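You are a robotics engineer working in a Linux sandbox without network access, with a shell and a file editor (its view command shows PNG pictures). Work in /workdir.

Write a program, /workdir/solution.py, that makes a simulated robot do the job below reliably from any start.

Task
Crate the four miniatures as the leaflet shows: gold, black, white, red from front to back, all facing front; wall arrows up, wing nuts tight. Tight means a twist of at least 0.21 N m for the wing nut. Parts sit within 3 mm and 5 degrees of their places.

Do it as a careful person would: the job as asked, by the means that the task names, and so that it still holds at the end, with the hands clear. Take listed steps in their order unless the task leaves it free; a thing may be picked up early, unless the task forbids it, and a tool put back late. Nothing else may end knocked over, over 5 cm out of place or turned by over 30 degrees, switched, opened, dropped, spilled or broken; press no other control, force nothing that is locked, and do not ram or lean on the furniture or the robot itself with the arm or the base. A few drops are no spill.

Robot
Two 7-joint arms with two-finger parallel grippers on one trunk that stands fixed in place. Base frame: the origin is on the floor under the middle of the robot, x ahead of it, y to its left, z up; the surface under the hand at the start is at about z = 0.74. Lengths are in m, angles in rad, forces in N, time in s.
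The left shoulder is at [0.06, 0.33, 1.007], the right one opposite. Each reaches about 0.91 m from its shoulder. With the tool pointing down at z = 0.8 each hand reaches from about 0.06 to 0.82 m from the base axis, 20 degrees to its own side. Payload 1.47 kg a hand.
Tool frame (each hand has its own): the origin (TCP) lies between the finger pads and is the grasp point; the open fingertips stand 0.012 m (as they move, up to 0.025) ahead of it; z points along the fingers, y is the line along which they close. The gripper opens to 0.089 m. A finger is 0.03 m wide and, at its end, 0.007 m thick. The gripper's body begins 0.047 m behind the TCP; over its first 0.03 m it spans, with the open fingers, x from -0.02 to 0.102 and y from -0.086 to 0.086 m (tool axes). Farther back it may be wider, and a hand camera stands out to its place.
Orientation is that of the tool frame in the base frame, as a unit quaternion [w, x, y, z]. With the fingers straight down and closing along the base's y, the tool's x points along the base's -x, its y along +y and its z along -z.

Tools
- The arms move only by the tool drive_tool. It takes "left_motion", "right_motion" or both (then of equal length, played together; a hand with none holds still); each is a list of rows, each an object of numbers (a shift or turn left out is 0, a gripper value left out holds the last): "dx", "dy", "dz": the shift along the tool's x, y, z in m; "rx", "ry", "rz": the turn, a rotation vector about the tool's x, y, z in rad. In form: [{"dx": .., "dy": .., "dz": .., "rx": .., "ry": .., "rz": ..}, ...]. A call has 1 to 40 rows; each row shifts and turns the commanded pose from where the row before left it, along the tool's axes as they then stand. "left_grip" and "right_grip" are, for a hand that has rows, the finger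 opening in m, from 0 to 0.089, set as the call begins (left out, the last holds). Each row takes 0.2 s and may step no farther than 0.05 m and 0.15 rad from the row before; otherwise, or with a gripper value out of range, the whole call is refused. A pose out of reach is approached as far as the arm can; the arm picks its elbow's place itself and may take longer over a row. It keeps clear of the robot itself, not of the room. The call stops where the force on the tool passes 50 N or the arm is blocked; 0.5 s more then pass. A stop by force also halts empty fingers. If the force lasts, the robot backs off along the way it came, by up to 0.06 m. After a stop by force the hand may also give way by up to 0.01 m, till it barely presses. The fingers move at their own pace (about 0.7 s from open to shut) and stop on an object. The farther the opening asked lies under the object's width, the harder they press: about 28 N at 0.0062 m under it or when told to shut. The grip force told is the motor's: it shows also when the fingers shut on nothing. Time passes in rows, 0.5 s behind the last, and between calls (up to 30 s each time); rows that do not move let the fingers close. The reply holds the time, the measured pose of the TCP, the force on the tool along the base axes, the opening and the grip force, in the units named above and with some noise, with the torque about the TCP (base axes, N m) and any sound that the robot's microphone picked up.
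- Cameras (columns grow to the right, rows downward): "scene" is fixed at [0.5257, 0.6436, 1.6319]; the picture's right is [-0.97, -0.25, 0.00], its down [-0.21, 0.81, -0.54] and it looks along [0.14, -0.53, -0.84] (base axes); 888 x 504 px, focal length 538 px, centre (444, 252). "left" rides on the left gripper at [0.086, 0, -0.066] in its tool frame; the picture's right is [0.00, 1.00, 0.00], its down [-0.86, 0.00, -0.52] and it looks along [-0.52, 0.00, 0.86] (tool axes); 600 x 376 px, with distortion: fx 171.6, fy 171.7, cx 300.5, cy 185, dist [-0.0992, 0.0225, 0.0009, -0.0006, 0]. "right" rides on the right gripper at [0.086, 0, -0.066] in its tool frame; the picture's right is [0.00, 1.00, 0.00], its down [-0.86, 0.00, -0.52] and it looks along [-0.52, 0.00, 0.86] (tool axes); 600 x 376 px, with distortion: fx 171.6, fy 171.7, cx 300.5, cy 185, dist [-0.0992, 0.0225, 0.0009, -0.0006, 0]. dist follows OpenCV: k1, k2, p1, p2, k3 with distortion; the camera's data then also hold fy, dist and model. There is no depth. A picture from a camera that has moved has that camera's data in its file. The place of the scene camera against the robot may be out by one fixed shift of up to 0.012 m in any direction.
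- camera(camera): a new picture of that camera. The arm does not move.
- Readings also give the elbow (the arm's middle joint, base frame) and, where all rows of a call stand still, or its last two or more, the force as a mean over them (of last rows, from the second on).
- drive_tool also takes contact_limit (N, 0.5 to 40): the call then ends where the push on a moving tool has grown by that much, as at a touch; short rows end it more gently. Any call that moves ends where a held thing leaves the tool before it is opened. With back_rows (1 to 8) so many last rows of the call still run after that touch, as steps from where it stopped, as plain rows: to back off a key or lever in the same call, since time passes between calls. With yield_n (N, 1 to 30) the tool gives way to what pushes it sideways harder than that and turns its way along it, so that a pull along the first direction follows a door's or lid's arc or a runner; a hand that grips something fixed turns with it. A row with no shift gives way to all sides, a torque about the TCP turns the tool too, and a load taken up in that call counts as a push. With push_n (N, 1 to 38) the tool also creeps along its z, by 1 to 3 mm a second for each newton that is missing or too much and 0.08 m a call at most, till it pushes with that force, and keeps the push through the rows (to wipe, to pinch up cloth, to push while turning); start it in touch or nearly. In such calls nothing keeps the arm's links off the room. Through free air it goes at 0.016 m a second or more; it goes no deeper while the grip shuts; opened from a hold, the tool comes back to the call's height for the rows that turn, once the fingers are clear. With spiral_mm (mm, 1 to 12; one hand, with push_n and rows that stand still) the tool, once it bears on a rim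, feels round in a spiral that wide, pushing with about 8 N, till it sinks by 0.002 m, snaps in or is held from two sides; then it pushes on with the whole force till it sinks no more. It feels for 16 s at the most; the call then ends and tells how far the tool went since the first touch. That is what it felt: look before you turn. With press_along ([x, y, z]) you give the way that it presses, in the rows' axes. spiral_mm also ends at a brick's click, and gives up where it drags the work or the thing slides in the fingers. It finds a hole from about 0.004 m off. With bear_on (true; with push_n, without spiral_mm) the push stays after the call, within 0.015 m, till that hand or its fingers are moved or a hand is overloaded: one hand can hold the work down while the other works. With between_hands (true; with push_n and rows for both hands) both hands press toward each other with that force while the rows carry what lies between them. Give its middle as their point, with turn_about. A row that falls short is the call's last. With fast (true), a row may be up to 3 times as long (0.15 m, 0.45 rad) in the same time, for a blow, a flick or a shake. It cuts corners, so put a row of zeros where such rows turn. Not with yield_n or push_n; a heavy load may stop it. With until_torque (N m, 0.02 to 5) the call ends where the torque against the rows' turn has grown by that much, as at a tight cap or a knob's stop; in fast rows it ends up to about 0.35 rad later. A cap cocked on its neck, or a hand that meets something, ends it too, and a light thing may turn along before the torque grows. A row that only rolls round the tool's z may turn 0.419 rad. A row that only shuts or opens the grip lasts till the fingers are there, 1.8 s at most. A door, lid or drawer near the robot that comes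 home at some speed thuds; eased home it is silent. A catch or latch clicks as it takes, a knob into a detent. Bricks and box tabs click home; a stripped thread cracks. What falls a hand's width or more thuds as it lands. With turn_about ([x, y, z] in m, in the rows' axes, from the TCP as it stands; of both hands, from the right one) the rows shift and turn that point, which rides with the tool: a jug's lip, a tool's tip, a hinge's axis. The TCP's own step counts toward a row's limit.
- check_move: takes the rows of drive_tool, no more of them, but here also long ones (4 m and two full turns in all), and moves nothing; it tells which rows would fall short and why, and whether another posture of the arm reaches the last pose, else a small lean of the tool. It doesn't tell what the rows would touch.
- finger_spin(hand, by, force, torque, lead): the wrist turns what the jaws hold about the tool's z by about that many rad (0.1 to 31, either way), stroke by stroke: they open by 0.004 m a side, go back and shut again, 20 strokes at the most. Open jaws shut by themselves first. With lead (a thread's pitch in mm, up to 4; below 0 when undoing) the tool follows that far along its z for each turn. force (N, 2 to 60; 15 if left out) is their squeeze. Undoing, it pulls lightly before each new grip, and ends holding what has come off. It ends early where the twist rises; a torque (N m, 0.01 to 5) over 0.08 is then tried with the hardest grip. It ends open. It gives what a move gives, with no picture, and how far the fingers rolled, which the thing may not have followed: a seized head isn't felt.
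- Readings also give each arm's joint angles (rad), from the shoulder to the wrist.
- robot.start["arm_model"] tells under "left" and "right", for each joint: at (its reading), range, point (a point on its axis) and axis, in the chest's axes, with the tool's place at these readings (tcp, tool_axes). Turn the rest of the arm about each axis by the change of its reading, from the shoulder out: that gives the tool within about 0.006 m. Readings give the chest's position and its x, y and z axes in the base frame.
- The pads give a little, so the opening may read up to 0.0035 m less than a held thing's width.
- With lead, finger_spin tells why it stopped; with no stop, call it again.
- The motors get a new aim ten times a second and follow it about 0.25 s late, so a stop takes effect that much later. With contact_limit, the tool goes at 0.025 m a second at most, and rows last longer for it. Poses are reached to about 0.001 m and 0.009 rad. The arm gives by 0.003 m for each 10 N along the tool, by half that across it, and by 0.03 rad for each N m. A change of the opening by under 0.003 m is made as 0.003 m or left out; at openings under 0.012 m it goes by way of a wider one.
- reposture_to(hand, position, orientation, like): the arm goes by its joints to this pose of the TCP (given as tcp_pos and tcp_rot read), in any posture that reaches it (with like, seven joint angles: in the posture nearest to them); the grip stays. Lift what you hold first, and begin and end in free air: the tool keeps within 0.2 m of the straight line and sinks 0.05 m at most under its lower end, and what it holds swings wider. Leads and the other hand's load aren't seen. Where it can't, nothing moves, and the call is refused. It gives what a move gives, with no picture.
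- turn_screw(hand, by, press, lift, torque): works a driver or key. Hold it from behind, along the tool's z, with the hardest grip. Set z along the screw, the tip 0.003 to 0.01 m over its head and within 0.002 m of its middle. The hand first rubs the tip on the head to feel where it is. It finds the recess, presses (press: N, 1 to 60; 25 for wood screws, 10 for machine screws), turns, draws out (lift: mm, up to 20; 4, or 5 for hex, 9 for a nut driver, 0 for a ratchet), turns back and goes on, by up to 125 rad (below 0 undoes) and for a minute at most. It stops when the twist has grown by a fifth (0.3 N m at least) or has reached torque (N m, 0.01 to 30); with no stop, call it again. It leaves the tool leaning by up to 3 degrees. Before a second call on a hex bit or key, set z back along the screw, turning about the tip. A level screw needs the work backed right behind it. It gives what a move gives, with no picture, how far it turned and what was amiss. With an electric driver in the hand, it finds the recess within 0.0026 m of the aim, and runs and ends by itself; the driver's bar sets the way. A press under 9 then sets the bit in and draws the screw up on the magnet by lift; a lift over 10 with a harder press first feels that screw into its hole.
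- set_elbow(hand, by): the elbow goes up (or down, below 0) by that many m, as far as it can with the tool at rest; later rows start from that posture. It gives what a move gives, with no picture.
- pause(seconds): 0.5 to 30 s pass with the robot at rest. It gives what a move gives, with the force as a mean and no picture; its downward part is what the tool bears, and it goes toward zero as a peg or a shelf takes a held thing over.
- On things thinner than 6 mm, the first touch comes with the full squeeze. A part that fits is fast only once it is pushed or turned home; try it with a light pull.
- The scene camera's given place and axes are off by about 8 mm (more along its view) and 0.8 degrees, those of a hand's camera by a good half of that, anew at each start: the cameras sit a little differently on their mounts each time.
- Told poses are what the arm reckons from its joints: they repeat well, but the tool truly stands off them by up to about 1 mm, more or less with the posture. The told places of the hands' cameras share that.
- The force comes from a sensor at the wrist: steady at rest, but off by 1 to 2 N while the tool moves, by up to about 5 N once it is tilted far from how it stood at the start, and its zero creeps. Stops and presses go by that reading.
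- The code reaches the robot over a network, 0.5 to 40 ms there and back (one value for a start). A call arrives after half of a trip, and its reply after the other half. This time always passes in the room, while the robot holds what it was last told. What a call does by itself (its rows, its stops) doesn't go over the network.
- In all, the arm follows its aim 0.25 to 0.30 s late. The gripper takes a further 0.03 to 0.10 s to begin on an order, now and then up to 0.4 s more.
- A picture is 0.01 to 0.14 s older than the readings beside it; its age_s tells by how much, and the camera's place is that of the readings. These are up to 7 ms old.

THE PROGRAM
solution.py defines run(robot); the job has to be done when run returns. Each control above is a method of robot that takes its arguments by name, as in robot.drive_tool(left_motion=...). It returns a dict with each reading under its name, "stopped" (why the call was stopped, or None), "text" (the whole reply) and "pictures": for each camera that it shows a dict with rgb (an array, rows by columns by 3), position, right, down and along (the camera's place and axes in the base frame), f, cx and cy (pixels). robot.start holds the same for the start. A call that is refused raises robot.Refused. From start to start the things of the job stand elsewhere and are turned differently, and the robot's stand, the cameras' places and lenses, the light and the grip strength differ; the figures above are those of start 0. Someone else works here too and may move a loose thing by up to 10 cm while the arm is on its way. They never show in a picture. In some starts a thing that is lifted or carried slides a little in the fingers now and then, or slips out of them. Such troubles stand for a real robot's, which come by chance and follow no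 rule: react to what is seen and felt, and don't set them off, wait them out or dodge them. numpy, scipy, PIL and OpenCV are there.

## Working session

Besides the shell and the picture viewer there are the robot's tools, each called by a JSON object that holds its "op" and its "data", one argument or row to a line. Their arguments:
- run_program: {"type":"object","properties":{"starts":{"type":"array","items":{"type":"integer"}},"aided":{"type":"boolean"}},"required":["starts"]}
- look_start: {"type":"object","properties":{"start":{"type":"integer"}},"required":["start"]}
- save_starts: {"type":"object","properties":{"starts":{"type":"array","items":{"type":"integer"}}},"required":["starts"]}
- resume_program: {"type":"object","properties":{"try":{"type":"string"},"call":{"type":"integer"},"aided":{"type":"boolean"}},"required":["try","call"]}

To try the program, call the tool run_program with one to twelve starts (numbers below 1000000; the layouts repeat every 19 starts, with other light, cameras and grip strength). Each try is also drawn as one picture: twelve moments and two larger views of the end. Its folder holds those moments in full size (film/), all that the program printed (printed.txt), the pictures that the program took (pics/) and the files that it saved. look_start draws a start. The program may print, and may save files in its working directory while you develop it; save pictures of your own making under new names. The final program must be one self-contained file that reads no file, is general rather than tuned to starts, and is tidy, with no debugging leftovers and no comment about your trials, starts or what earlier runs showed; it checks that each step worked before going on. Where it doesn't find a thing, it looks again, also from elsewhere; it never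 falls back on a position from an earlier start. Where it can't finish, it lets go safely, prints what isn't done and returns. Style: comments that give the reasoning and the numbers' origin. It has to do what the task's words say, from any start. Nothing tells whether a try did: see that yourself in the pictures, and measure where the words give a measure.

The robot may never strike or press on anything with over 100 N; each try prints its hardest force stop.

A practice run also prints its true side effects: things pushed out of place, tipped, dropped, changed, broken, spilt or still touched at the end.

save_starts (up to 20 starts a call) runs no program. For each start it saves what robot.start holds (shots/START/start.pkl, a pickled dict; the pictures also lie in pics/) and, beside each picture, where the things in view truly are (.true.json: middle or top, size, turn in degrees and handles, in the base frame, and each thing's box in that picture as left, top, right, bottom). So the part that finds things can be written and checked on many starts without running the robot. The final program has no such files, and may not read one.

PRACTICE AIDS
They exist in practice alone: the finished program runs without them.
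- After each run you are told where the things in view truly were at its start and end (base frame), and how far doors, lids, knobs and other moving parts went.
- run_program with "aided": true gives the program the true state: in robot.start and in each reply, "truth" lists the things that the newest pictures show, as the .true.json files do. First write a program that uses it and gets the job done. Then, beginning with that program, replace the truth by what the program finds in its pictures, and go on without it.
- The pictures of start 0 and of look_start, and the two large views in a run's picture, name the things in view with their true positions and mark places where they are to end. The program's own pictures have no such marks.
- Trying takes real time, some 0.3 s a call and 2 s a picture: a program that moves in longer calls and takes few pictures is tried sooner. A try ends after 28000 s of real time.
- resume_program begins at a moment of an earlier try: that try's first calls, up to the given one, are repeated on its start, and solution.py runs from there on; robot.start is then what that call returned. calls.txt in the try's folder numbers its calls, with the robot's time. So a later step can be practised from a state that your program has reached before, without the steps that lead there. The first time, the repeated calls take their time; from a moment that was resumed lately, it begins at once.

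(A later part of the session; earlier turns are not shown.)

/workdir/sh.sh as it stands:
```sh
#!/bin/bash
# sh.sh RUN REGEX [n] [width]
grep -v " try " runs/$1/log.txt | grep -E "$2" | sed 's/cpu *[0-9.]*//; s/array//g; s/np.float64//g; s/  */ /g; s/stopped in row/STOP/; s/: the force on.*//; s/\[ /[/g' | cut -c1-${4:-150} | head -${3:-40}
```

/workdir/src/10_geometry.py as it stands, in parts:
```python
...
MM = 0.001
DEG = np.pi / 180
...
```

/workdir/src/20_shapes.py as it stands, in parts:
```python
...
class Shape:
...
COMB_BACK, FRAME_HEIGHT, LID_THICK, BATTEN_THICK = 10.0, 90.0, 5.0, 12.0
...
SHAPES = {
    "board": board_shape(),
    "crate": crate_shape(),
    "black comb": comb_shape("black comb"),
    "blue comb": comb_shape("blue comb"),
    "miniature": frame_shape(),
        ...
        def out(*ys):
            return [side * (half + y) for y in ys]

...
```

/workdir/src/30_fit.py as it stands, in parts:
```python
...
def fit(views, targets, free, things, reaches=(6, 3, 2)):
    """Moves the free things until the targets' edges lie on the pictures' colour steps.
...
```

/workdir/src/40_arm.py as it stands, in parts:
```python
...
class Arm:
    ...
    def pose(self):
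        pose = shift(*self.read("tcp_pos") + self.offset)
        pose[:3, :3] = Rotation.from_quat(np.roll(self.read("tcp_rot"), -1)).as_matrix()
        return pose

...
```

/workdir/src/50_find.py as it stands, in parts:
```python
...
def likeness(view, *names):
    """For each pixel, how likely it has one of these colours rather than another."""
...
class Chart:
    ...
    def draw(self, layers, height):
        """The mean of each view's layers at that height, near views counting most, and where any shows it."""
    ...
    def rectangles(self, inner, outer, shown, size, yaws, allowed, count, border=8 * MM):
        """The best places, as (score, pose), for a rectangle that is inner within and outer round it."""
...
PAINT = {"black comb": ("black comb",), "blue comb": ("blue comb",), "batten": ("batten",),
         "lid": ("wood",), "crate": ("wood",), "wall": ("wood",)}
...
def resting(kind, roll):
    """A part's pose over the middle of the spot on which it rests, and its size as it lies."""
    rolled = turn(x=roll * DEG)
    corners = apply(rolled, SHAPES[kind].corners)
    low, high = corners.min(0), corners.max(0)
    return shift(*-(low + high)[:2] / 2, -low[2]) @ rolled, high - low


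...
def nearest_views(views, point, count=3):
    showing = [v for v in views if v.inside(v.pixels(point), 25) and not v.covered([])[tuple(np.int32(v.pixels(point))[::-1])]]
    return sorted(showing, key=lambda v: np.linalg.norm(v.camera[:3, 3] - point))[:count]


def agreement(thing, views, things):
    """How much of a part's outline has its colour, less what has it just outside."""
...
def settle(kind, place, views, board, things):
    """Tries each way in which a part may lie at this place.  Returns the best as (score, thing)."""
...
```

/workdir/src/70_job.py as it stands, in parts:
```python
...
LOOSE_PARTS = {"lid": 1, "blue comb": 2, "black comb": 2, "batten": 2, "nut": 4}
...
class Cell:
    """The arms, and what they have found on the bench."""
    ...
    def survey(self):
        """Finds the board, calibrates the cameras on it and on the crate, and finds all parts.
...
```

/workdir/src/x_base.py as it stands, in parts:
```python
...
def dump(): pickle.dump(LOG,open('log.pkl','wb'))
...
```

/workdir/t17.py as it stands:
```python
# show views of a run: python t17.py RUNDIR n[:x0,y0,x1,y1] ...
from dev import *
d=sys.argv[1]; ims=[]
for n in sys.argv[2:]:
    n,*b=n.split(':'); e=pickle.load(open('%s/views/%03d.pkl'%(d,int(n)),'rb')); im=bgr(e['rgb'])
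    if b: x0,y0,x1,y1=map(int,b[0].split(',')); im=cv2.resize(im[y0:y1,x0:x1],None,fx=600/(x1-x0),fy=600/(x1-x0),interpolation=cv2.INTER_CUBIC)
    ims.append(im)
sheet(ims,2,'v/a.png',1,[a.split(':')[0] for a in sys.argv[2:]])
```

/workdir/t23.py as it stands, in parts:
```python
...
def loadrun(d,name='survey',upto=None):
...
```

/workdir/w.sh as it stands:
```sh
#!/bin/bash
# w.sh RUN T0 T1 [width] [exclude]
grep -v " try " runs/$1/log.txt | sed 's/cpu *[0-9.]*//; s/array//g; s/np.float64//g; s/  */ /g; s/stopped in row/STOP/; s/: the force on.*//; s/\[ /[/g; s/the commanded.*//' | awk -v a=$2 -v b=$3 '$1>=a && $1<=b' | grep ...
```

```bash
cd /workdir && ./w.sh 034_start100 150 400 170 | tail -22 | grep -v "File\|\^"; echo; ./w.sh 034_start101 130 420 150 | grep -v "stop\|crate 0" | head -50
```

```text
 252.1 down [0.31 0.1 0.62 -0.95 1.98 2.19] [0.3 0.3 0.1] None q3 0.02
 253.3 shut 16.4 [0.2 0.1 0.4] 25.0
 255.3 lifted [0.2 0.1 -0.2] 0.0164
 267.2 watch True [-0.2 -0.14 0.07]
 267.2 crate 0.71 3605 0 [-0.19 0.44 0.01 1.13 1.96 1.4 ] views [27, 28]
 267.2 black comb 0.68 176 [-0.75 -0.05 0.01 -0.31 -18.96 1.28]
 278.0 crate 0.72 2553 0 [0.23 -0.29 0.2 1.04 1.6 -1.04] views [29, 30]
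 278.0 black comb 0.73 314 [0.08 -0.25 -1.12 -1.58 -7.91 -1.22]
 282.9 stop [0.49 0.06 -0.14] [-0.1 -0.4 1. ]
 282.9 lowered [0.49 0.06 -0.14] [-0.1 -0.4 1. ] q3 -0.14
 282.9 feel (0, 0)
 283.9 open [0.1 0. 0.1]
 289.9 crate 0.71 3632 0 [-0.66 0.15 -0.09 0.8 1.93 -0.32] views [31, 32]
 289.9 black comb 0.71 512 [0.7 40.49 21.65 5.57 -0.7 4.98]
 289.9 PLACED black comb off 0.9 mm 0.4 deg [485.33 125.25 783.21]
 289.9 TROUBLE no black comb can be brought to its place None [0.0395, 0.0]
 289.9 TROUBLE no black comb can be brought to its place None [0.0395, 0.0]
 289.9 TROUBLE no black comb can be brought to its place None [0.0395, 0.0]
 289.9 TROUBLE no black comb can be brought to its place None [0.0395, 0.0]
 289.9 TROUBLE no black comb can be brought to its place None [0.0395, 0.0]
 289.9 TROUBLE no black comb can be brought to its place None [0.0395, 0.0]
 289.9 Traceback (most recent call last):

 135.2 confirm 0.83 326 [0.3 0.28 -0.29 -0.29 0.72 -0.78] views 17
 140.8 down [0.08 0.11 0.28 2.29 -1.28 -5.19] [-0.1 0. 0.3] None q3 0.04
 141.8 shut 16.5 [0.1 0. 1.6] 27.4
 143.8 lifted [-0.1 0.2 -0.2] 0.0165
 154.5 watch True [-0.2 -0.14 0.08]
 154.5 black comb 0.68 184 [-0.41 0.19 0.61 0.42 -4.4 0.55]
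 164.5 black comb 0.76 309 [-0.41 -0. 0.59 0.19 -2.96 -6. ]
 169.3 lowered [0.18 -0.37 -0.12] [-0.3 -0.1 0.5] q3 0.00
 169.3 feel (0, 0)
 170.4 open [-0.4 0.1 0.1]
 176.5 black comb 0.79 535 [0.54 39.52 21.98 -4.39 -7.27 -4.73]
 176.5 PLACED black comb off 0.6 mm 0.6 deg [536.94 124.93 784.11]
 176.5 ASIDE black comb True -90 left cost 6.0 from [305.35 -177.47 759.64] to [385.61 -95.04 757.83]
 193.4 confirm 0.61 270 [-0.18 0.46 -0.13 0.12 -4.46 -0.56] views 24
 199.9 down [0.41 0.37 0.5 3.24 -0.07 3.58] [-0.2 0.3 0.3] None q3 0.00
 200.9 shut 16.5 [-2.1 -0.4 2.4] 27.8
 202.8 lifted [-0.4 0.5 0. ] 0.0165
 222.4 lowered [-0.23 -0.11 -4.72] [-0.1 0. -0.1] q3 0.05
 223.4 open [-1.1 -0.9 2.1]
 223.4 HARD left STOP 1 (left hand): the arm was blocked (forearm on something outside); 
 244.6 located 0.71 (([365.03, -95.05, 761.99]), ([0. , 0.01, 1. ]))
 244.6 SOUGHT black comb [377.95 -95.13 767.57] (([365.1 , -95.08, 748.99]), ([0. , 0.01, 1. ])) [25, 26, 27, 28, 29]
 244.6 stray False
 244.6 MOVE black comb None left cost 0.0 lean 0 open 0.040 0.040 11 10 from [365.03 -95.05 762.37]
 274.3 confirm 0.85 326 [0.69 -0.39 -0.53 0.31 0.23 1.24] views 30
 279.9 down [0.08 0.07 0.6 2.51 3.08 0.3 ] [-0.1 -0.1 0.3] None q3 0.04
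 280.8 shut 16.5 [0.4 0.2 2.5] 27.8
 282.8 lifted [-0.2 0. 0. ] 0.0165
 294.3 watch True [0.02 -0.2 0.05]
 294.3 black comb 0.69 173 [-0.32 0.04 1.01 0.19 -12.74 -4.05]
 306.7 black comb 0.65 453 [-0.27 0.31 0.91 0.93 -9.37 -2.68]
 313.6 lowered [0.04 -0.05 5.59] [0.1 0.1 0.8] q3 0.00
 315.9 black comb 0.64 468 [-0.36 0.29 1.07 1.07 -10.6 -1.94]
 321.9 lowered [0.42 0.04 5.45] [-0.1 0.3 0.6] q3 0.01
 324.2 black comb 0.64 468 [-0.15 0.35 0.78 1.14 -7.97 -1.78]
 334.9 lowered [0.27 0.3 4.96] [0.2 0.3 0.9] q3 0.01
 337.4 black comb 0.64 444 [-0.46 0.26 1.24 0.91 -13.15 -3.13]
 348.1 lowered [0.1 0.07 4.78] [-0.1 0.3 1. ] q3 0.01
 350.6 black comb 0.64 466 [-0.21 0.38 0.87 1.34 -9.29 -1.9 ]
 356.5 lowered [-0.12 -0.17 5.24] [-0.1 0.2 0.6] q3 0.01
 358.8 black comb 0.65 469 [-0.1 0.32 0.72 1.05 -8.77 -1.95]
 369.3 lowered [-0.07 0.64 5.16] [-0.1 0.4 0.6] q3 0.01
 371.6 black comb 0.64 466 [-0.39 0.28 1.18 0.99 -10.05 -3.47]
 380.2 lowered [-0.15 -0.41 4.81] [0. 0. 0.4] q3 0.01
 382.6 black comb 0.64 466 [-0.21 0.36 0.83 1.16 -9.25 -1.71]
 392.5 lowered [0.22 0.53 5.05] [-0.1 0.3 0.5] q3 0.01
 394.8 black comb 0.64 456 [-0.19 0.3 0.79 1.12 -9.97 -2.81]
 400.8 lowered [0.33 0.19 5.51] [-0.1 0.2 0.8] q3 0.01
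 403.1 black comb 0.64 457 [-0.24 0.21 1. 0.66 -9.2 -2.55]
 413.5 lowered [-0.73 0.02 4.69] [0. 0.3 0.1] q3 0.01
```

```bash
cd /workdir && ./sh.sh 034_start100 "missing|calibrated|TOUCH|crate 0\.[0-9]{4}|MOVE|ASIDE" 12; cat t22.py | head -20; python t22.py runs/034_start100/survey.pkl; python t17.py runs/034_start100 13 15 16 17 18 19
```

```text
 13.4 crate 0.5809444 [42. 8. 0. 0. 0. 69.81]
 41.3 calibrated 0 0 [0.57 0.77 0.71 0.61]
 41.3 calibrated 15 0 [0.71 0.77 0.7 0.61]
 78.0 missing {'lid': 0, 'blue comb': 0, 'black comb': 1, 'batten': 0, 'nut': 0}
 118.8 missing {'lid': 0, 'blue comb': 0, 'black comb': 1, 'batten': 0, 'nut': 0}
 129.2 missing {'lid': 0, 'blue comb': 0, 'black comb': 1, 'batten': 0, 'nut': 0}
 159.0 TOUCH rise 0.63 z 748.49 2.7 0.0
 161.8 ASIDE black comb True 0 left cost 2.2 from [356.07 1.56 761.49] to [346.91 -75.7 748.49]
 232.1 MOVE black comb None left cost 0.0 lean 0 open 0.040 0.040 11 10 from [347.5 -75.74 761.55]
# top view of a saved state: t22.py PKL... -> v/a.png
from dev import *
def top(path,extra=()):
    s=pickle.load(open(path,'rb')) if isinstance(path,str) else path; im=np.full((480,1000,3),255,np.uint8)
    B=[d['pose'] for d in s['things'] if d['kind']=='board'][0]
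    col={'board':(170,220,170),'crate':(100,160,210),'black comb':(0,0,0),'blue comb':(220,100,0),'batten':(30,50,120),'lid':(80,170,230),'nut':(200,0,200),'wall':(60,120,160),'miniature':(0,0,220)}
    for d in sorted(s['things'],key=lambda d:d['kind']!='board'):
        for so in SHAPES[d['kind']].solids:
            p=apply(inverse(B)@d['pose'],so.corners)*1e3; h=cv2.convexHull(np.int32(np.c_[450-p[:,1],230-p[:,0]]))
            cv2.fillConvexPoly(im,h,col[d['kind']]); cv2.polylines(im,[h],True,(60,60,60),1)
    return im
if __name__=='__main__': sheet([top(p) for p in sys.argv[1:]],2,'v/a.png',0.7,[p.split('/')[1] for p in sys.argv[1:]])
```

View /workdir/v/a.png

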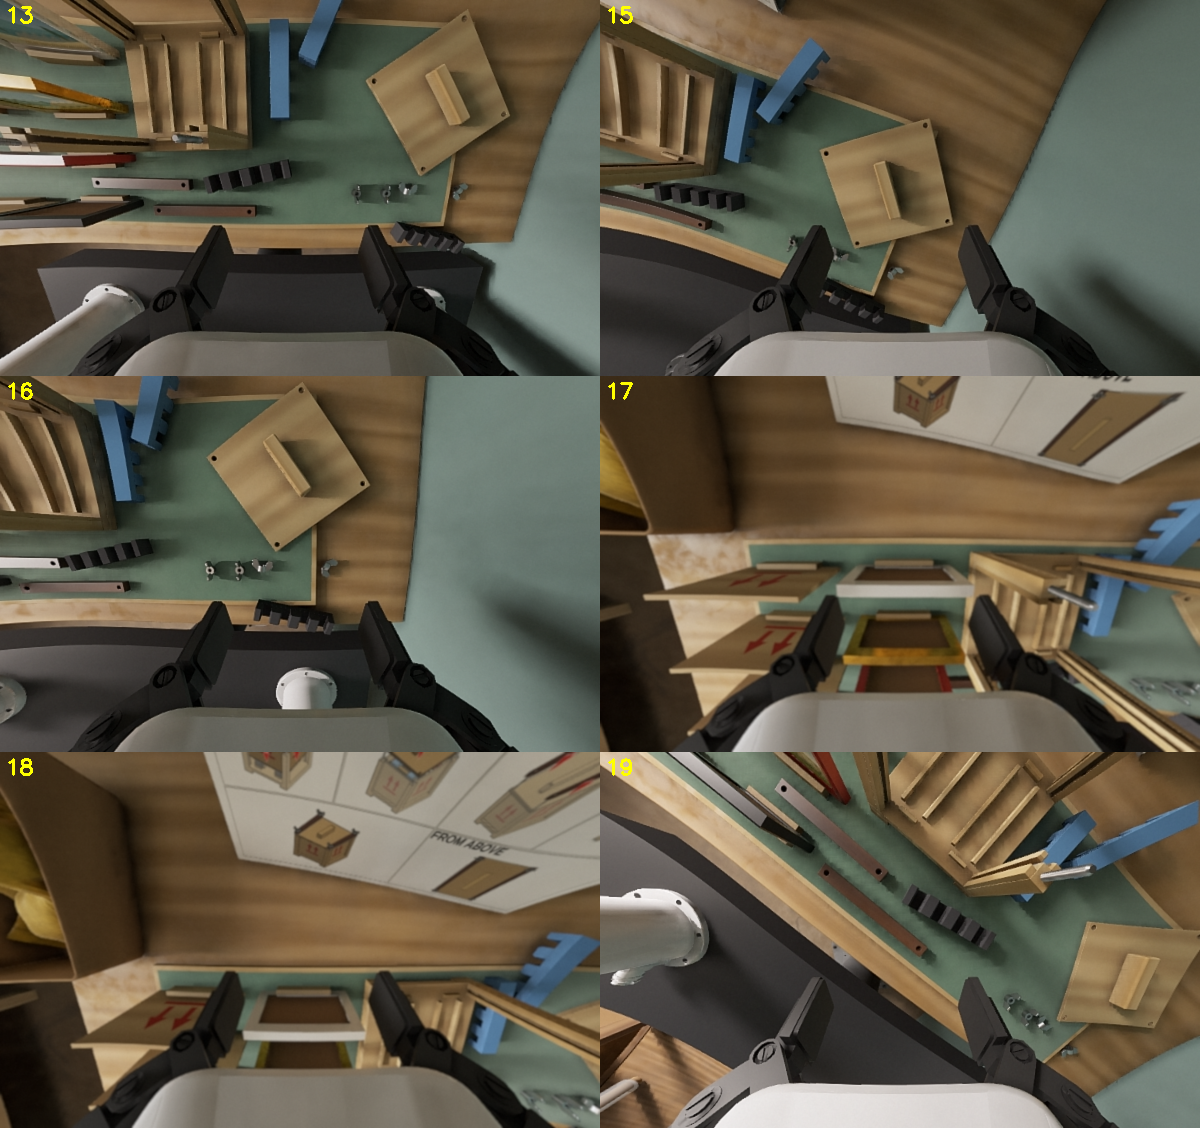

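```bash
cd /workdir && cat > t43.py <<'EOF'
from t23 import *
for d,ns in (('runs/034_start100',range(2,17)),('runs/034_start100',range(2,23)),('runs/028_start81',range(2,17))):
    s,M,T,view=loadrun(d); V=[view(n) for n in ns]; B=[t for t in T if t.kind=='board'][0]
    c=Cell.__new__(Cell); c.board=B; c.edges=s['edges']; c.things=[t for t in T if t.kind not in('black comb','batten','nut')]
    chart,known,allowed=c.chart(V,3*MM); kind='black comb'
    height=SHAPES[kind].bounds[1,2]*.7
    inner,shown=chart.draw(lambda view:[likeness(view,*PAINT[kind])],height)
    print(d,np.array(s['edges'])*1e3,B.pose[:3,3]*1e3)
    for sc,place in chart.rectangles(inner,1-inner,shown,resting(kind,0)[1][:2],np.arange(0,180,5)*DEG,allowed,4):
        W=nearest_views(V,place[:3,3],4); r,t=settle(kind,place,W,B,known+[B])
        print('  %.2f'%sc,place[:3,3]*1e3,'%.2f'%r,t.middle*1e3,t.pose[2,:3],[v.n for v in W],'agree %.2f'%agreement(t,W,known+[B]),fit(W,[t],{},known+[B],(2,)))
EOF
python t43.py
```

```text
runs/034_start100 [-216. -600.] [426.89  84.32 748.49]
  0.63 [355.9    3.31 748.49] 0.42 [356.07   1.72 761.85] [-0.  0.  1.] [13, 9, 12, 11] agree 0.58 [(np.float64(0.7260303509942456), 1417)]
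  0.52 [ 241.95 -308.71  748.49] 0.23 [ 243.92 -308.55  757.8 ] [ 0.05 -0.19  0.98] [16, 13, 15, 2] agree 0.28 [(np.float64(0.800413304616546), 1371)]
  0.35 [217.89  45.28 748.49] 0.06 [217.67  47.02 769.42] [ 0.   -0.15 -0.99] [9, 10, 12, 11] agree 0.21 [(np.float64(0.3527510284172889), 940)]
  0.34 [ 217.94 -275.72  748.49] 0.03 [ 219.58 -272.62  765.66] [-0.01  0.03  1.  ] [16, 13, 15, 12] agree 0.13 [(np.float64(0.2508686458039268), 1161)]
runs/034_start100 [-216. -600.] [426.89  84.32 748.49]
  0.61 [355.9    3.31 748.49] 0.44 [355.73   1.62 761.37] [0. 0. 1.] [19, 13, 9, 12] agree 0.60 [(np.float64(0.7231802563728331), 1419)]
  0.45 [ 238.95 -308.71  748.49] 0.12 [ 243.87 -308.63  758.19] [ 0.05  0.19 -0.98] [20, 16, 22, 13] agree 0.22 [(np.float64(0.6251043124528237), 965)]
  0.34 [ 217.94 -275.72  748.49] 0.02 [ 216.17 -275.18  761.55] [-0.02  0.96 -0.29] [20, 16, 13, 22] agree 0.08 [(np.float64(0.28386429797410023), 784)]
  0.34 [ 217.94 -242.72  748.49] 0.01 [ 217.19 -242.87  763.23] [-0.03 -1.    0.01] [20, 16, 12, 2] agree 0.08 [(np.float64(0.19353222376239482), 1278)]
runs/028_start81 [-216. -600.] [427.18  84.86 748.77]
  0.63 [356.17   3.87 748.77] 0.37 [356.38   2.19 762.26] [-0.  0.  1.] [13, 12, 9, 10] agree 0.57 [(np.float64(0.6431312171505105), 1547)]
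  0.59 [ 242.13 -308.12  748.77] 0.26 [ 244.65 -308.13  758.39] [ 0.05 -0.18  0.98] [16, 13, 15, 2] agree 0.38 [(np.float64(0.6778679982546013), 1383)]
  0.32 [ 218.13 -305.11  748.77] 0.04 [ 215.78 -303.02  762.83] [-0.06 -0.01  1.  ] [16, 13, 15, 2] agree 0.12 [(np.float64(0.2887236041953795), 1117)]
  0.30 [ 218.13 -278.11  748.77] 0.03 [ 216.14 -280.58  764.33] [-0.02 -0.06 -1.  ] [16, 15, 2, 11] agree 0.13 [(np.float64(0.22833532329924008), 724)]
```

```bash
cd /workdir && cat > t44.py <<'EOF'
from t23 import *
from multiprocessing import Pool
def job(d):
    s,M,T,view=loadrun(d); V=[view(n) for n in range(2,17)]; B=[t for t in T if t.kind=='board'][0]; out=[]
    c=Cell.__new__(Cell); c.board=B; c.edges=s['edges']; c.things=[t for t in T if t.kind not in LOOSE_PARTS]
    for kind,count in list(LOOSE_PARTS.items())[:4]:
        chart,known,allowed=c.chart(V,3*MM)
        height={"lid":LID_THICK}.get(kind,SHAPES[kind].bounds[1,2]/MM*.7)*MM
        inner,shown=chart.draw(lambda view:[likeness(view,*PAINT[kind])],height)
        for sc,place in chart.rectangles(inner,1-inner,shown,resting(kind,0)[1][:2],np.arange(0,180,5)*DEG,allowed,count+2):
            W=nearest_views(V,place[:3,3],4)
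            if sc<.15 or not W: continue
            r,t=settle(kind,place,W,B,known+[B])
            true=any(o.kind==kind and np.linalg.norm(o.middle-t.middle)<.01 for o in T)
            out.append((d,kind,true,sc,r,agreement(t,W,known+[B]),fit(W,[t],{},known+[B],(2,))[0][0],t.middle))
        c.things+=[t for t in T if t.kind==kind]
    return out
if __name__=='__main__':
    D=[os.path.dirname(p) for p in sorted(glob.glob('runs/02[38]_*/survey.pkl')+glob.glob('runs/034_*/survey.pkl'))]
    R=sum(Pool(2).map(job,D),[]); pickle.dump(R,open('t44.pkl','wb')); print(len(D))
    for kind in list(LOOSE_PARTS)[:4]:
        for true in (True,False):
            X=sorted([r for r in R if r[1]==kind and r[2]==true],key=lambda r:r[6]**2*max(r[5],0)**.5*(1 if true else -1))
            print(kind,true,len(X),' '.join('%.2f(s%.2f a%.2f)'%(r[6]**2*max(r[5],0)**.5,r[6],r[5]) for r in X[:5]))
EOF
OMP_NUM_THREADS=1 OPENBLAS_NUM_THREADS=1 python t44.py
```

```text
30
lid True 30 0.33(s0.66 a0.55) 0.41(s0.77 a0.48) 0.43(s0.77 a0.53) 0.44(s0.74 a0.66) 0.45(s0.76 a0.61)
lid False 60 0.13(s0.43 a0.50) 0.12(s0.42 a0.45) 0.09(s0.36 a0.48) 0.09(s0.38 a0.39) 0.08(s0.34 a0.49)
blue comb True 60 0.42(s0.66 a0.91) 0.45(s0.68 a0.95) 0.45(s0.69 a0.92) 0.48(s0.71 a0.92) 0.50(s0.71 a0.95)
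blue comb False 60 0.10(s0.40 a0.37) 0.08(s0.38 a0.31) 0.07(s0.35 a0.28) 0.06(s0.36 a0.23) 0.06(s0.34 a0.28)
black comb True 59 0.25(s0.60 a0.48) 0.28(s0.68 a0.38) 0.30(s0.70 a0.39) 0.31(s0.64 a0.57) 0.32(s0.66 a0.55)
black comb False 61 0.34(s0.80 a0.28) 0.07(s0.38 a0.22) 0.06(s0.36 a0.21) 0.06(s0.35 a0.22) 0.06(s0.35 a0.24)
batten True 60 0.42(s0.73 a0.62) 0.42(s0.73 a0.62) 0.44(s0.79 a0.50) 0.46(s0.78 a0.56) 0.48(s0.79 a0.58)
batten False 60 0.19(s0.62 a0.24) 0.18(s0.63 a0.20) 0.16(s0.47 a0.55) 0.13(s0.53 a0.22) 0.13(s0.50 a0.27)
```

```bash
cd /workdir && python t17.py runs/034_start101 25 31 32 34 && ./w.sh 034_start101 215 300 170 | grep -E "crate|HARD|lowered|stop"; grep HARD runs/034_start101/log.txt | cut -c1-330
```

```text
 222.4 lowered [-0.23 -0.11 -4.72] [-0.1 0. -0.1] q3 0.05
 223.4 HARD left STOP 1 (left hand): the arm was blocked (forearm on something outside); 
 244.6 crate 0.50 4748 -6 [0. 0. 0. 0. 0. 0.] views [25, 26, 27, 28, 29]
 294.3 crate 0.50 3568 -6 [0. 0. 0. 0. 0. 0.] views [31, 32]
 223.4 cpu 58.8 HARD left stopped in row 1 (left hand): the arm was blocked (forearm on something outside); the commanded pose is now the measured one [0.4023, -0.0967, 0.784] ['set_aside', 'set_down', 'release', 'move', 'drive']
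```

View /workdir/v/a.png

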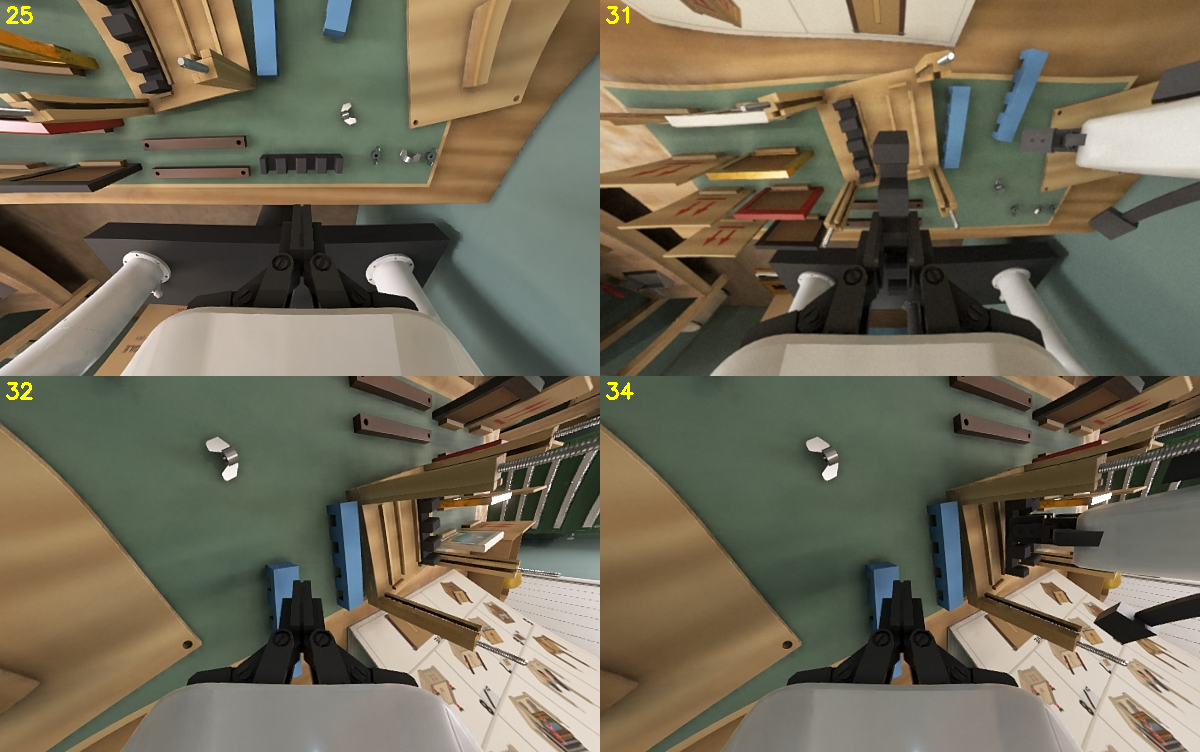

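```bash
cd /workdir && sed -n 1,96p src/40_arm.py | sed -n '10,92p'; grep -h " crate 0\.[0-9][0-9] " runs/0{23,28,34}_*/log.txt | sed -E 's/.*crate (0\.[0-9]+) ([0-9]+).*/\1 \2/' | awk '{b=$1; if($2<=100) b="few"; h[b]++} END{for(k in h) print k,h[k]}' | sort | tr '\n' ';'; grep -c " crate 0.50 " runs/0{23,28,34}_*/log.txt | grep -v ":0"; ls runs/034_start101/film | head -20; cat dry.sh
```

```text
class Trouble(Exception):
    """A step did not work out."""


def pointing_down(point, yaw, lean=0.0):
    """A tool pose with the camera on the side that yaw names; lean lifts that side."""
    return flat(*point, yaw) @ turn(x=np.pi) @ turn(y=lean)


def between(a, b, share):
    """The pose that far along the straight way from a to b."""
    pose = a @ turn(*share * as_six(inverse(a) @ b)[3:])
    pose[:3, 3] = a[:3, 3] + share * (b[:3, 3] - a[:3, 3])
    return pose


class Linkage:
    """An arm's joints, from the robot's own arm model."""

    MOVING = [0, 1, 3, 4, 5, 6]     # the third joint stays at 0, which keeps the elbow upright
    STRAIGHTEST = 0.65              # the elbow is straight at 0.4 rad, and stiff to steer near it

    def __init__(self, start, hand):
        model, chest = start["arm_model"][hand], np.array(start["chest axes"]).T
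        self.at, self.range = np.array(model["at"]), np.array(model["range"])
        self.points = np.array(model["point"]) @ chest.T + start["chest position"]
        self.axes = unit(np.array(model["axis"]) @ chest.T)
        self.tool = np.eye(4)
        self.tool[:3, :3] = Rotation.from_matrix(chest @ np.array(model["tool_axes"]).T).as_matrix()
        self.tool[:3, 3] = chest @ model["tcp"] + start["chest position"]
        self.shoulder = self.points[1]
        # The wrist lies behind the TCP and beside the tool's axis, at most a stretched arm from the shoulder.
        wrist = apply(inverse(self.tool), self.points[5])
        self.behind, self.beside = wrist[2], np.hypot(*wrist[:2])
        self.stretch = np.linalg.norm(self.forward(self.STRAIGHTEST * np.eye(7)[3])[1][5] - self.shoulder)
        self.wrist_up = -np.sign(self.axes[6] @ self.tool[:3, 2])

    def forward(self, angles):
        """The tool's pose, and each joint's place and axis."""
        turned, moved = np.eye(3), np.zeros(3)
        points, axes = np.empty((7, 3)), np.empty((7, 3))
        for k, change in enumerate(angles - self.at):
            points[k], axes[k] = turned @ self.points[k] + moved, turned @ self.axes[k]
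            turned = turned @ cv2.Rodrigues(self.axes[k] * change)[0]
            moved = points[k] - turned @ self.points[k]
        pose = np.eye(4)
        pose[:3, :3], pose[:3, 3] = turned @ self.tool[:3, :3], turned @ self.tool[:3, 3] + moved
        return pose, points, axes

    def bulges(self, angles):
        """Balls (middle, radius) that cover the links; the elbow's motor stands out by 0.125 m."""
        _, points, axes = self.forward(angles)
        balls = [np.r_[points[joint] + share * (points[joint + 1] - points[joint]) + side * aside * axes[axis], radius]
                 for joint, share, axis, aside, radius in ((1, 0.0, 1, 0.03, 0.07), (1, 0.6, 1, 0.02, 0.06),
                                                           (3, 0.0, 3, 0.065, 0.06), (3, 0.35, 3, 0.05, 0.05),
                                                           (3, 0.7, 3, 0.01, 0.05), (5, 0.0, 5, 0.03, 0.052),
                                                           (5, 1.0, 5, 0.0, 0.045))
                 for side in SIDES]
        return np.array(balls + [np.r_[points[6] + up * axes[6] * self.wrist_up, 0.048] for up in (0.05, 0.1)])

    def may_reach(self, pose):
        """A quick test: the tool doesn't point upward, and the wrist is within the stretched arm's length."""
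        x, y, z = apply(inverse(pose), self.shoulder)
        return pose[2, 2] < -0.3 and np.hypot(np.hypot(x, y) - self.beside, z - self.behind) < self.stretch

    def solve(self, pose, near=None):
        """The elbow-up joint angles for a pose, or None where it lies beyond safe reach."""
        if not self.may_reach(pose):
            return None
        if near is None:
            x, y, _ = pose[:3, 3] - 0.2 * pose[:3, 2] - self.shoulder
            bearing, sense = np.arctan2(y, x), np.sign(self.axes[0, 2])
            roll = wrap(bearing - np.arctan2(pose[0, 1], -pose[1, 1]))
            angles = np.array([sense * bearing, 0.2, 0, 1.7, 0, 1.2, sense * roll])
        else:
            angles = near * [1, 1, 0, 1, 1, 1, 1]
        for _ in range(25):
            tool, points, axes = self.forward(angles)
            error = np.r_[pose[:3, 3] - tool[:3, 3], cv2.Rodrigues(pose[:3, :3] @ tool[:3, :3].T)[0].ravel()]
            if np.abs(error).max() < 2e-4:
                angles[6] = wrap(angles[6]) if near is None else angles[6]
0.50 94;0.51 2;0.52 1;0.54 2;0.55 4;0.56 2;0.57 1;0.58 8;0.59 10;0.60 22;0.61 20;0.62 29;0.63 35;0.64 64;0.65 74;0.66 88;0.67 100;0.68 122;0.69 130;0.70 142;0.71 172;0.72 148;0.73 132;0.74 107;0.75 94;0.76 77;0.77 40;0.78 21;0.79 11;0.80 9;0.81 6;0.82 6;0.83 1;few 4;runs/028_start87/log.txt:1
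runs/028_start92/log.txt:2
runs/034_start101/log.txt:91
runs/034_start93/log.txt:2
runs/034_start98/log.txt:2
00_0s.png
01_37s.png
02_109s.png
03_193s.png
04_278s.png
05_386s.png
06_539s.png
07_739s.png
08_965s.png
09_1197s.png
10_1402s.png
11_1615s.png
#!/bin/bash
# dry planning over all layouts (or the given ones)
L=$(cut -d' ' -f2 layouts.txt); [ -n "$1" ] && L=$(for k in "$@"; do awk -v k=$k '$1==k{print $2}' layouts.txt; done); N=$(echo $L | wc -w); H=$(( (N+1)/2 ))
(timeout 560 python t15.py $(echo $L | cut -d' ' -f1-$H) > d1.txt 2>&1 & [ $N -gt 1 ] && timeout 560 python t15.py $(echo $L | cut -d' ' -f$((H+1))-) > d2.txt 2>&1 || : > d2.txt; wait)
cat d1.txt d2.txt | sed 's/  */ /g; s/array//g; s/\.[0-9]*//g; s/ True//; s/cost [0-9]* //; s/ 7[456][0-9] *\]/]/g; s/, 7[456][0-9] *\]/]/g' | cut -c1-120 | grep -v "ASIDE nut" | awk '/^layout/{printf "\n%s ",$2; next}{printf "| %s ",$0}' | cut -c1-${W:-330}
```

```bash
cd /workdir; wc -l src/*.py | tail -40; cat src/40_arm.py
```

```text
    82 src/10_geometry.py
   238 src/20_shapes.py
   232 src/30_fit.py
   249 src/40_arm.py
   361 src/50_find.py
   159 src/55_locate.py
   301 src/60_plan.py
    28 src/65_leaflet.py
   353 src/70_job.py
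   399 src/80_handle.py
   278 src/90_pack.py
    11 src/x1.py
    11 src/x10.py
    34 src/x11.py
    30 src/x12.py
    21 src/x12b.py
    11 src/x13.py
    10 src/x14.py
     4 src/x15.py
    43 src/x16.py
    13 src/x17.py
    16 src/x18.py
    17 src/x19.py
    12 src/x2.py
    20 src/x20.py
    33 src/x21.py
    21 src/x22.py
    17 src/x3.py
    19 src/x4.py
    20 src/x5.py
    19 src/x6.py
    20 src/x7.py
    31 src/x8.py
     5 src/x9.py
    79 src/x_base.py
    34 src/x_dev.py
  3231 total


# ------------------------------------------------------------------ the arms

# The hand camera's place on the tool as the robot tells it; calibration corrects it.
TOLD_MOUNT = shift(0.0864, 0, -0.066) @ turn(-0.426, -0.4256, 1.528)
OPEN = 0.089
EMPTY = 0.0012      # jaws that stand closer than this hold nothing
ROW_KEYS = ("dx", "dy", "dz", "rx", "ry", "rz")


class Trouble(Exception):
    """A step did not work out."""


def pointing_down(point, yaw, lean=0.0):
    """A tool pose with the camera on the side that yaw names; lean lifts that side."""
    return flat(*point, yaw) @ turn(x=np.pi) @ turn(y=lean)


def between(a, b, share):
    """The pose that far along the straight way from a to b."""
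    pose = a @ turn(*share * as_six(inverse(a) @ b)[3:])
    pose[:3, 3] = a[:3, 3] + share * (b[:3, 3] - a[:3, 3])
    return pose


class Linkage:
    """An arm's joints, from the robot's own arm model."""

    MOVING = [0, 1, 3, 4, 5, 6]     # the third joint stays at 0, which keeps the elbow upright
    STRAIGHTEST = 0.65              # the elbow is straight at 0.4 rad, and stiff to steer near it

    def __init__(self, start, hand):
        model, chest = start["arm_model"][hand], np.array(start["chest axes"]).T
        self.at, self.range = np.array(model["at"]), np.array(model["range"])
        self.points = np.array(model["point"]) @ chest.T + start["chest position"]
        self.axes = unit(np.array(model["axis"]) @ chest.T)
        self.tool = np.eye(4)
        self.tool[:3, :3] = Rotation.from_matrix(chest @ np.array(model["tool_axes"]).T).as_matrix()
        self.tool[:3, 3] = chest @ model["tcp"] + start["chest position"]
        self.shoulder = self.points[1]
        # The wrist lies behind the TCP and beside the tool's axis, at most a stretched arm from the shoulder.
        wrist = apply(inverse(self.tool), self.points[5])
        self.behind, self.beside = wrist[2], np.hypot(*wrist[:2])
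        self.stretch = np.linalg.norm(self.forward(self.STRAIGHTEST * np.eye(7)[3])[1][5] - self.shoulder)
        self.wrist_up = -np.sign(self.axes[6] @ self.tool[:3, 2])

    def forward(self, angles):
        """The tool's pose, and each joint's place and axis."""
        turned, moved = np.eye(3), np.zeros(3)
        points, axes = np.empty((7, 3)), np.empty((7, 3))
        for k, change in enumerate(angles - self.at):
            points[k], axes[k] = turned @ self.points[k] + moved, turned @ self.axes[k]
            turned = turned @ cv2.Rodrigues(self.axes[k] * change)[0]
            moved = points[k] - turned @ self.points[k]
        pose = np.eye(4)
        pose[:3, :3], pose[:3, 3] = turned @ self.tool[:3, :3], turned @ self.tool[:3, 3] + moved
        return pose, points, axes

    def bulges(self, angles):
        """Balls (middle, radius) that cover the links; the elbow's motor stands out by 0.125 m."""
        _, points, axes = self.forward(angles)
        balls = [np.r_[points[joint] + share * (points[joint + 1] - points[joint]) + side * aside * axes[axis], radius]
                 for joint, share, axis, aside, radius in ((1, 0.0, 1, 0.03, 0.07), (1, 0.6, 1, 0.02, 0.06),
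                                                           (3, 0.0, 3, 0.065, 0.06), (3, 0.35, 3, 0.05, 0.05),
                                                           (3, 0.7, 3, 0.01, 0.05), (5, 0.0, 5, 0.03, 0.052),
                                                           (5, 1.0, 5, 0.0, 0.045))
                 for side in SIDES]
        return np.array(balls + [np.r_[points[6] + up * axes[6] * self.wrist_up, 0.048] for up in (0.05, 0.1)])

    def may_reach(self, pose):
        """A quick test: the tool doesn't point upward, and the wrist is within the stretched arm's length."""
        x, y, z = apply(inverse(pose), self.shoulder)
        return pose[2, 2] < -0.3 and np.hypot(np.hypot(x, y) - self.beside, z - self.behind) < self.stretch

    def solve(self, pose, near=None):
        """The elbow-up joint angles for a pose, or None where it lies beyond safe reach."""
        if not self.may_reach(pose):
            return None
        if near is None:
            x, y, _ = pose[:3, 3] - 0.2 * pose[:3, 2] - self.shoulder
            bearing, sense = np.arctan2(y, x), np.sign(self.axes[0, 2])
            roll = wrap(bearing - np.arctan2(pose[0, 1], -pose[1, 1]))
            angles = np.array([sense * bearing, 0.2, 0, 1.7, 0, 1.2, sense * roll])
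        else:
            angles = near * [1, 1, 0, 1, 1, 1, 1]
        for _ in range(25):
            tool, points, axes = self.forward(angles)
            error = np.r_[pose[:3, 3] - tool[:3, 3], cv2.Rodrigues(pose[:3, :3] @ tool[:3, :3].T)[0].ravel()]
            if np.abs(error).max() < 2e-4:
                angles[6] = wrap(angles[6]) if near is None else angles[6]
                inside = (angles > self.range[:, 0] + 0.08) & (angles < self.range[:, 1] - 0.08)
                # A straight wrist (0 rad) would make its neighbours spin.
                return angles if inside.all() and angles[3] > self.STRAIGHTEST and angles[5] > 0.15 else None
            rates = np.c_[np.cross(axes, tool[:3, 3] - points), axes][self.MOVING].T
            step = rates.T @ np.linalg.solve(rates @ rates.T + 1e-5 * np.eye(6), error)
            angles[self.MOVING] += step * min(1, 0.4 / np.abs(step).max())
        return None


class Arm:
    """One arm with its gripper and camera."""

    def __init__(self, robot, hand):
        self.robot, self.hand, self.reply = robot, hand, robot.start
        self.linkage = Linkage(robot.start, hand)
        self.mount = Thing("mount", TOLD_MOUNT)
        # The place told with a picture is the finer one; the plain readings lie up to 1 mm off it.
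        self.offset = np.zeros(3)
        self.aim = self.pose
        self.held = self.other = None
        self.exit = []      # while the hand is down among the parts, the poses that lead back up
        # Parked, the hand stands high on its own side, out of the other's way.
        self.side = np.sign(self.linkage.shoulder[1])
        self.park = self.linkage.solve(pointing_down((0.38, 0.36 * self.side, 1.07), max(self.side, 0) * 40 * DEG))
        self.parked, self.parked_hull = False, self.hull(self.park)

    def hull(self, angles):
        """Balls (middle, radius) round the links, the gripper and what it holds."""
        hand = np.array([(0, 0, -0.03, 0.07), (0, 0, -0.11, 0.07), (0.08, 0, -0.08, 0.04)])
        if self.held:
            hand = np.vstack([hand, np.r_[self.held.middle, np.linalg.norm(np.diff(self.held.shape.bounds, axis=0)) / 2]])
        hand[:, :3] = apply(self.linkage.forward(angles)[0], hand[:, :3])
        return np.vstack([self.linkage.bulges(angles), hand])

    def read(self, name):
        return np.array(self.reply[f"{self.hand}_{name}"], float)

    @property
    def pose(self):
        pose = shift(*self.read("tcp_pos") + self.offset)
        pose[:3, :3] = Rotation.from_quat(np.roll(self.read("tcp_rot"), -1)).as_matrix()
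        return pose

    @property
    def angles(self):
        return self.read("joint angles")

    @property
    def opening(self):
        return float(self.read("grip_width"))

    def arrive(self, reply, goal):
        """Takes in a move's reply.  True if nothing stopped it."""
        self.reply = self.other.reply = reply
        distance, angle = gap(goal, self.pose)
        arrived = not reply["stopped"] and distance < 6 * MM and angle < 3 * DEG
        # Rows count from the last commanded pose, but after a stop from where the tool is.
        self.aim = goal if arrived else self.pose
        for arm in (self, self.other):
            if arm.held and arm.opening < EMPTY:
                part = arm.let_go()
                part.lost = True
                raise Trouble(f"the {part.kind} has left the fingers")
        if self.held and "left the tool" in (reply["stopped"] or ""):
            # Shutting the fingers fully tells whether it is gone or has only tumbled between them.
            self.grip(0)
            raise Trouble(f"the {self.held.kind} has twisted in the fingers")
        return arrived

    def let_go(self):
        """Notes that the held part is on its own, and returns it."""
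        part, self.held = self.held, None
        part.pose, part.shape, part.hand = self.pose @ part.pose, SHAPES[part.kind], None
        return part

    def drive(self, poses, opening=None, **options):
        """Leads the tool through the poses, one a row.  True if nothing stopped it."""
        for first in range(0, len(poses), 40):
            piece = poses[first:first + 40]
            rows = [dict(zip(ROW_KEYS, as_six(inverse(a) @ b).tolist()))
                    for a, b in zip([self.aim] + piece, piece)]
            if opening is not None:
                options[f"{self.hand}_grip"] = float(np.clip(opening, 0, OPEN))
            if not self.arrive(self.robot.drive_tool(**{f"{self.hand}_motion": rows}, **options), piece[-1]):
                return False
        return True

    def move(self, *goals, step=0.025, **options):
        """Straight moves, ending with two still rows, which give a steady force reading."""
        poses = [self.aim]
        for goal in goals:
            start = poses[-1]
            distance, angle = gap(start, goal)
            count = int(max(distance / step, angle / 0.1)) + 1
            poses += [between(start, goal, (k + 1) / count) for k in range(count)]
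        return self.drive(poses[1:] + [poses[-1]] * 2, **options)

    def retreat(self):
        """Rises into free air alongside the way by which the hand came down."""
        passed = [pose for pose in self.exit if pose[2, 3] < self.aim[2, 3] + 5 * MM] or self.exit[:1]
        goals = [shift(*pose[:2, 3] - passed[-1][:2, 3], pose[2, 3] - self.aim[2, 3]) @ self.aim
                 for pose in self.exit[len(passed):]]
        self.exit = []
        if goals:
            self.move(*goals, step=0.015)

    def roll(self, angle, step=0.4, **options):
        """Turns the tool about its own z, clockwise as seen from the wrist."""
        count = int(abs(angle) / step) + 1
        poses = [self.aim @ turn(z=angle * (k + 1) / count) for k in range(count)]
        return self.drive(poses + [poses[-1]] * 2, **options)

    def centre(self, goal):
        """Brings the tool to a pose as exactly as it goes: the joints settle in steps of about 1 mm,
        but are read finely.  Returns the shift of the aim that this took."""
        extra = np.zeros(3)
        for _ in range(5):
            if not self.move(shift(*extra) @ goal):
                break
            off = goal[:3, 3] - self.pose[:3, 3]
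            if np.linalg.norm(off[:2]) < 0.3 * MM:
                break
            extra = (extra + 0.7 * off).clip(-1.5 * MM, 1.5 * MM)
        return shift(*extra)

    def swing(self, angles):
        """Goes to a posture by its joints, as rows would let the elbow wander toward the room's wall.
        It goes in pieces: on a long swing the robot picks a path of its own."""
        start, self.parked = self.angles, False
        count = int(np.abs((angles - start) * (1, 1, 1, 1, 1.4, 1.4, 0.6)).max() / 1.2) + 1
        for piece in np.linspace(start, angles, count + 1)[1:]:
            goal = self.linkage.forward(piece)[0]
            quaternion = np.roll(Rotation.from_matrix(goal[:3, :3]).as_quat(), 1)
            try:
                reply = self.robot.reposture_to(hand=self.hand, position=(goal[:3, 3] - self.offset).tolist(),
                                                orientation=quaternion.tolist(), like=piece.tolist())
            except self.robot.Refused as refusal:
                note('REFUSED', self.angles, piece, refusal)
                return False
            if not self.arrive(reply, goal):
                return False
        return True

    def grip(self, opening):
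        self.drive([self.aim], opening)

    def look(self):
        return self.view(self.robot.camera(camera=self.hand)["pictures"][self.hand])

    def view(self, picture):
        camera = shift(*picture["position"])
        axes = np.array([picture[k] for k in ("right", "down", "along")]).T
        camera[:3, :3] = Rotation.from_matrix(axes).as_matrix()
        tool = camera @ inverse(TOLD_MOUNT)
        change = tool[:3, 3] - self.pose[:3, 3]
        self.offset, self.aim = self.offset + change, shift(*change) @ self.aim
        return View(picture, self.hand, self.mount, tool, self.opening)
```

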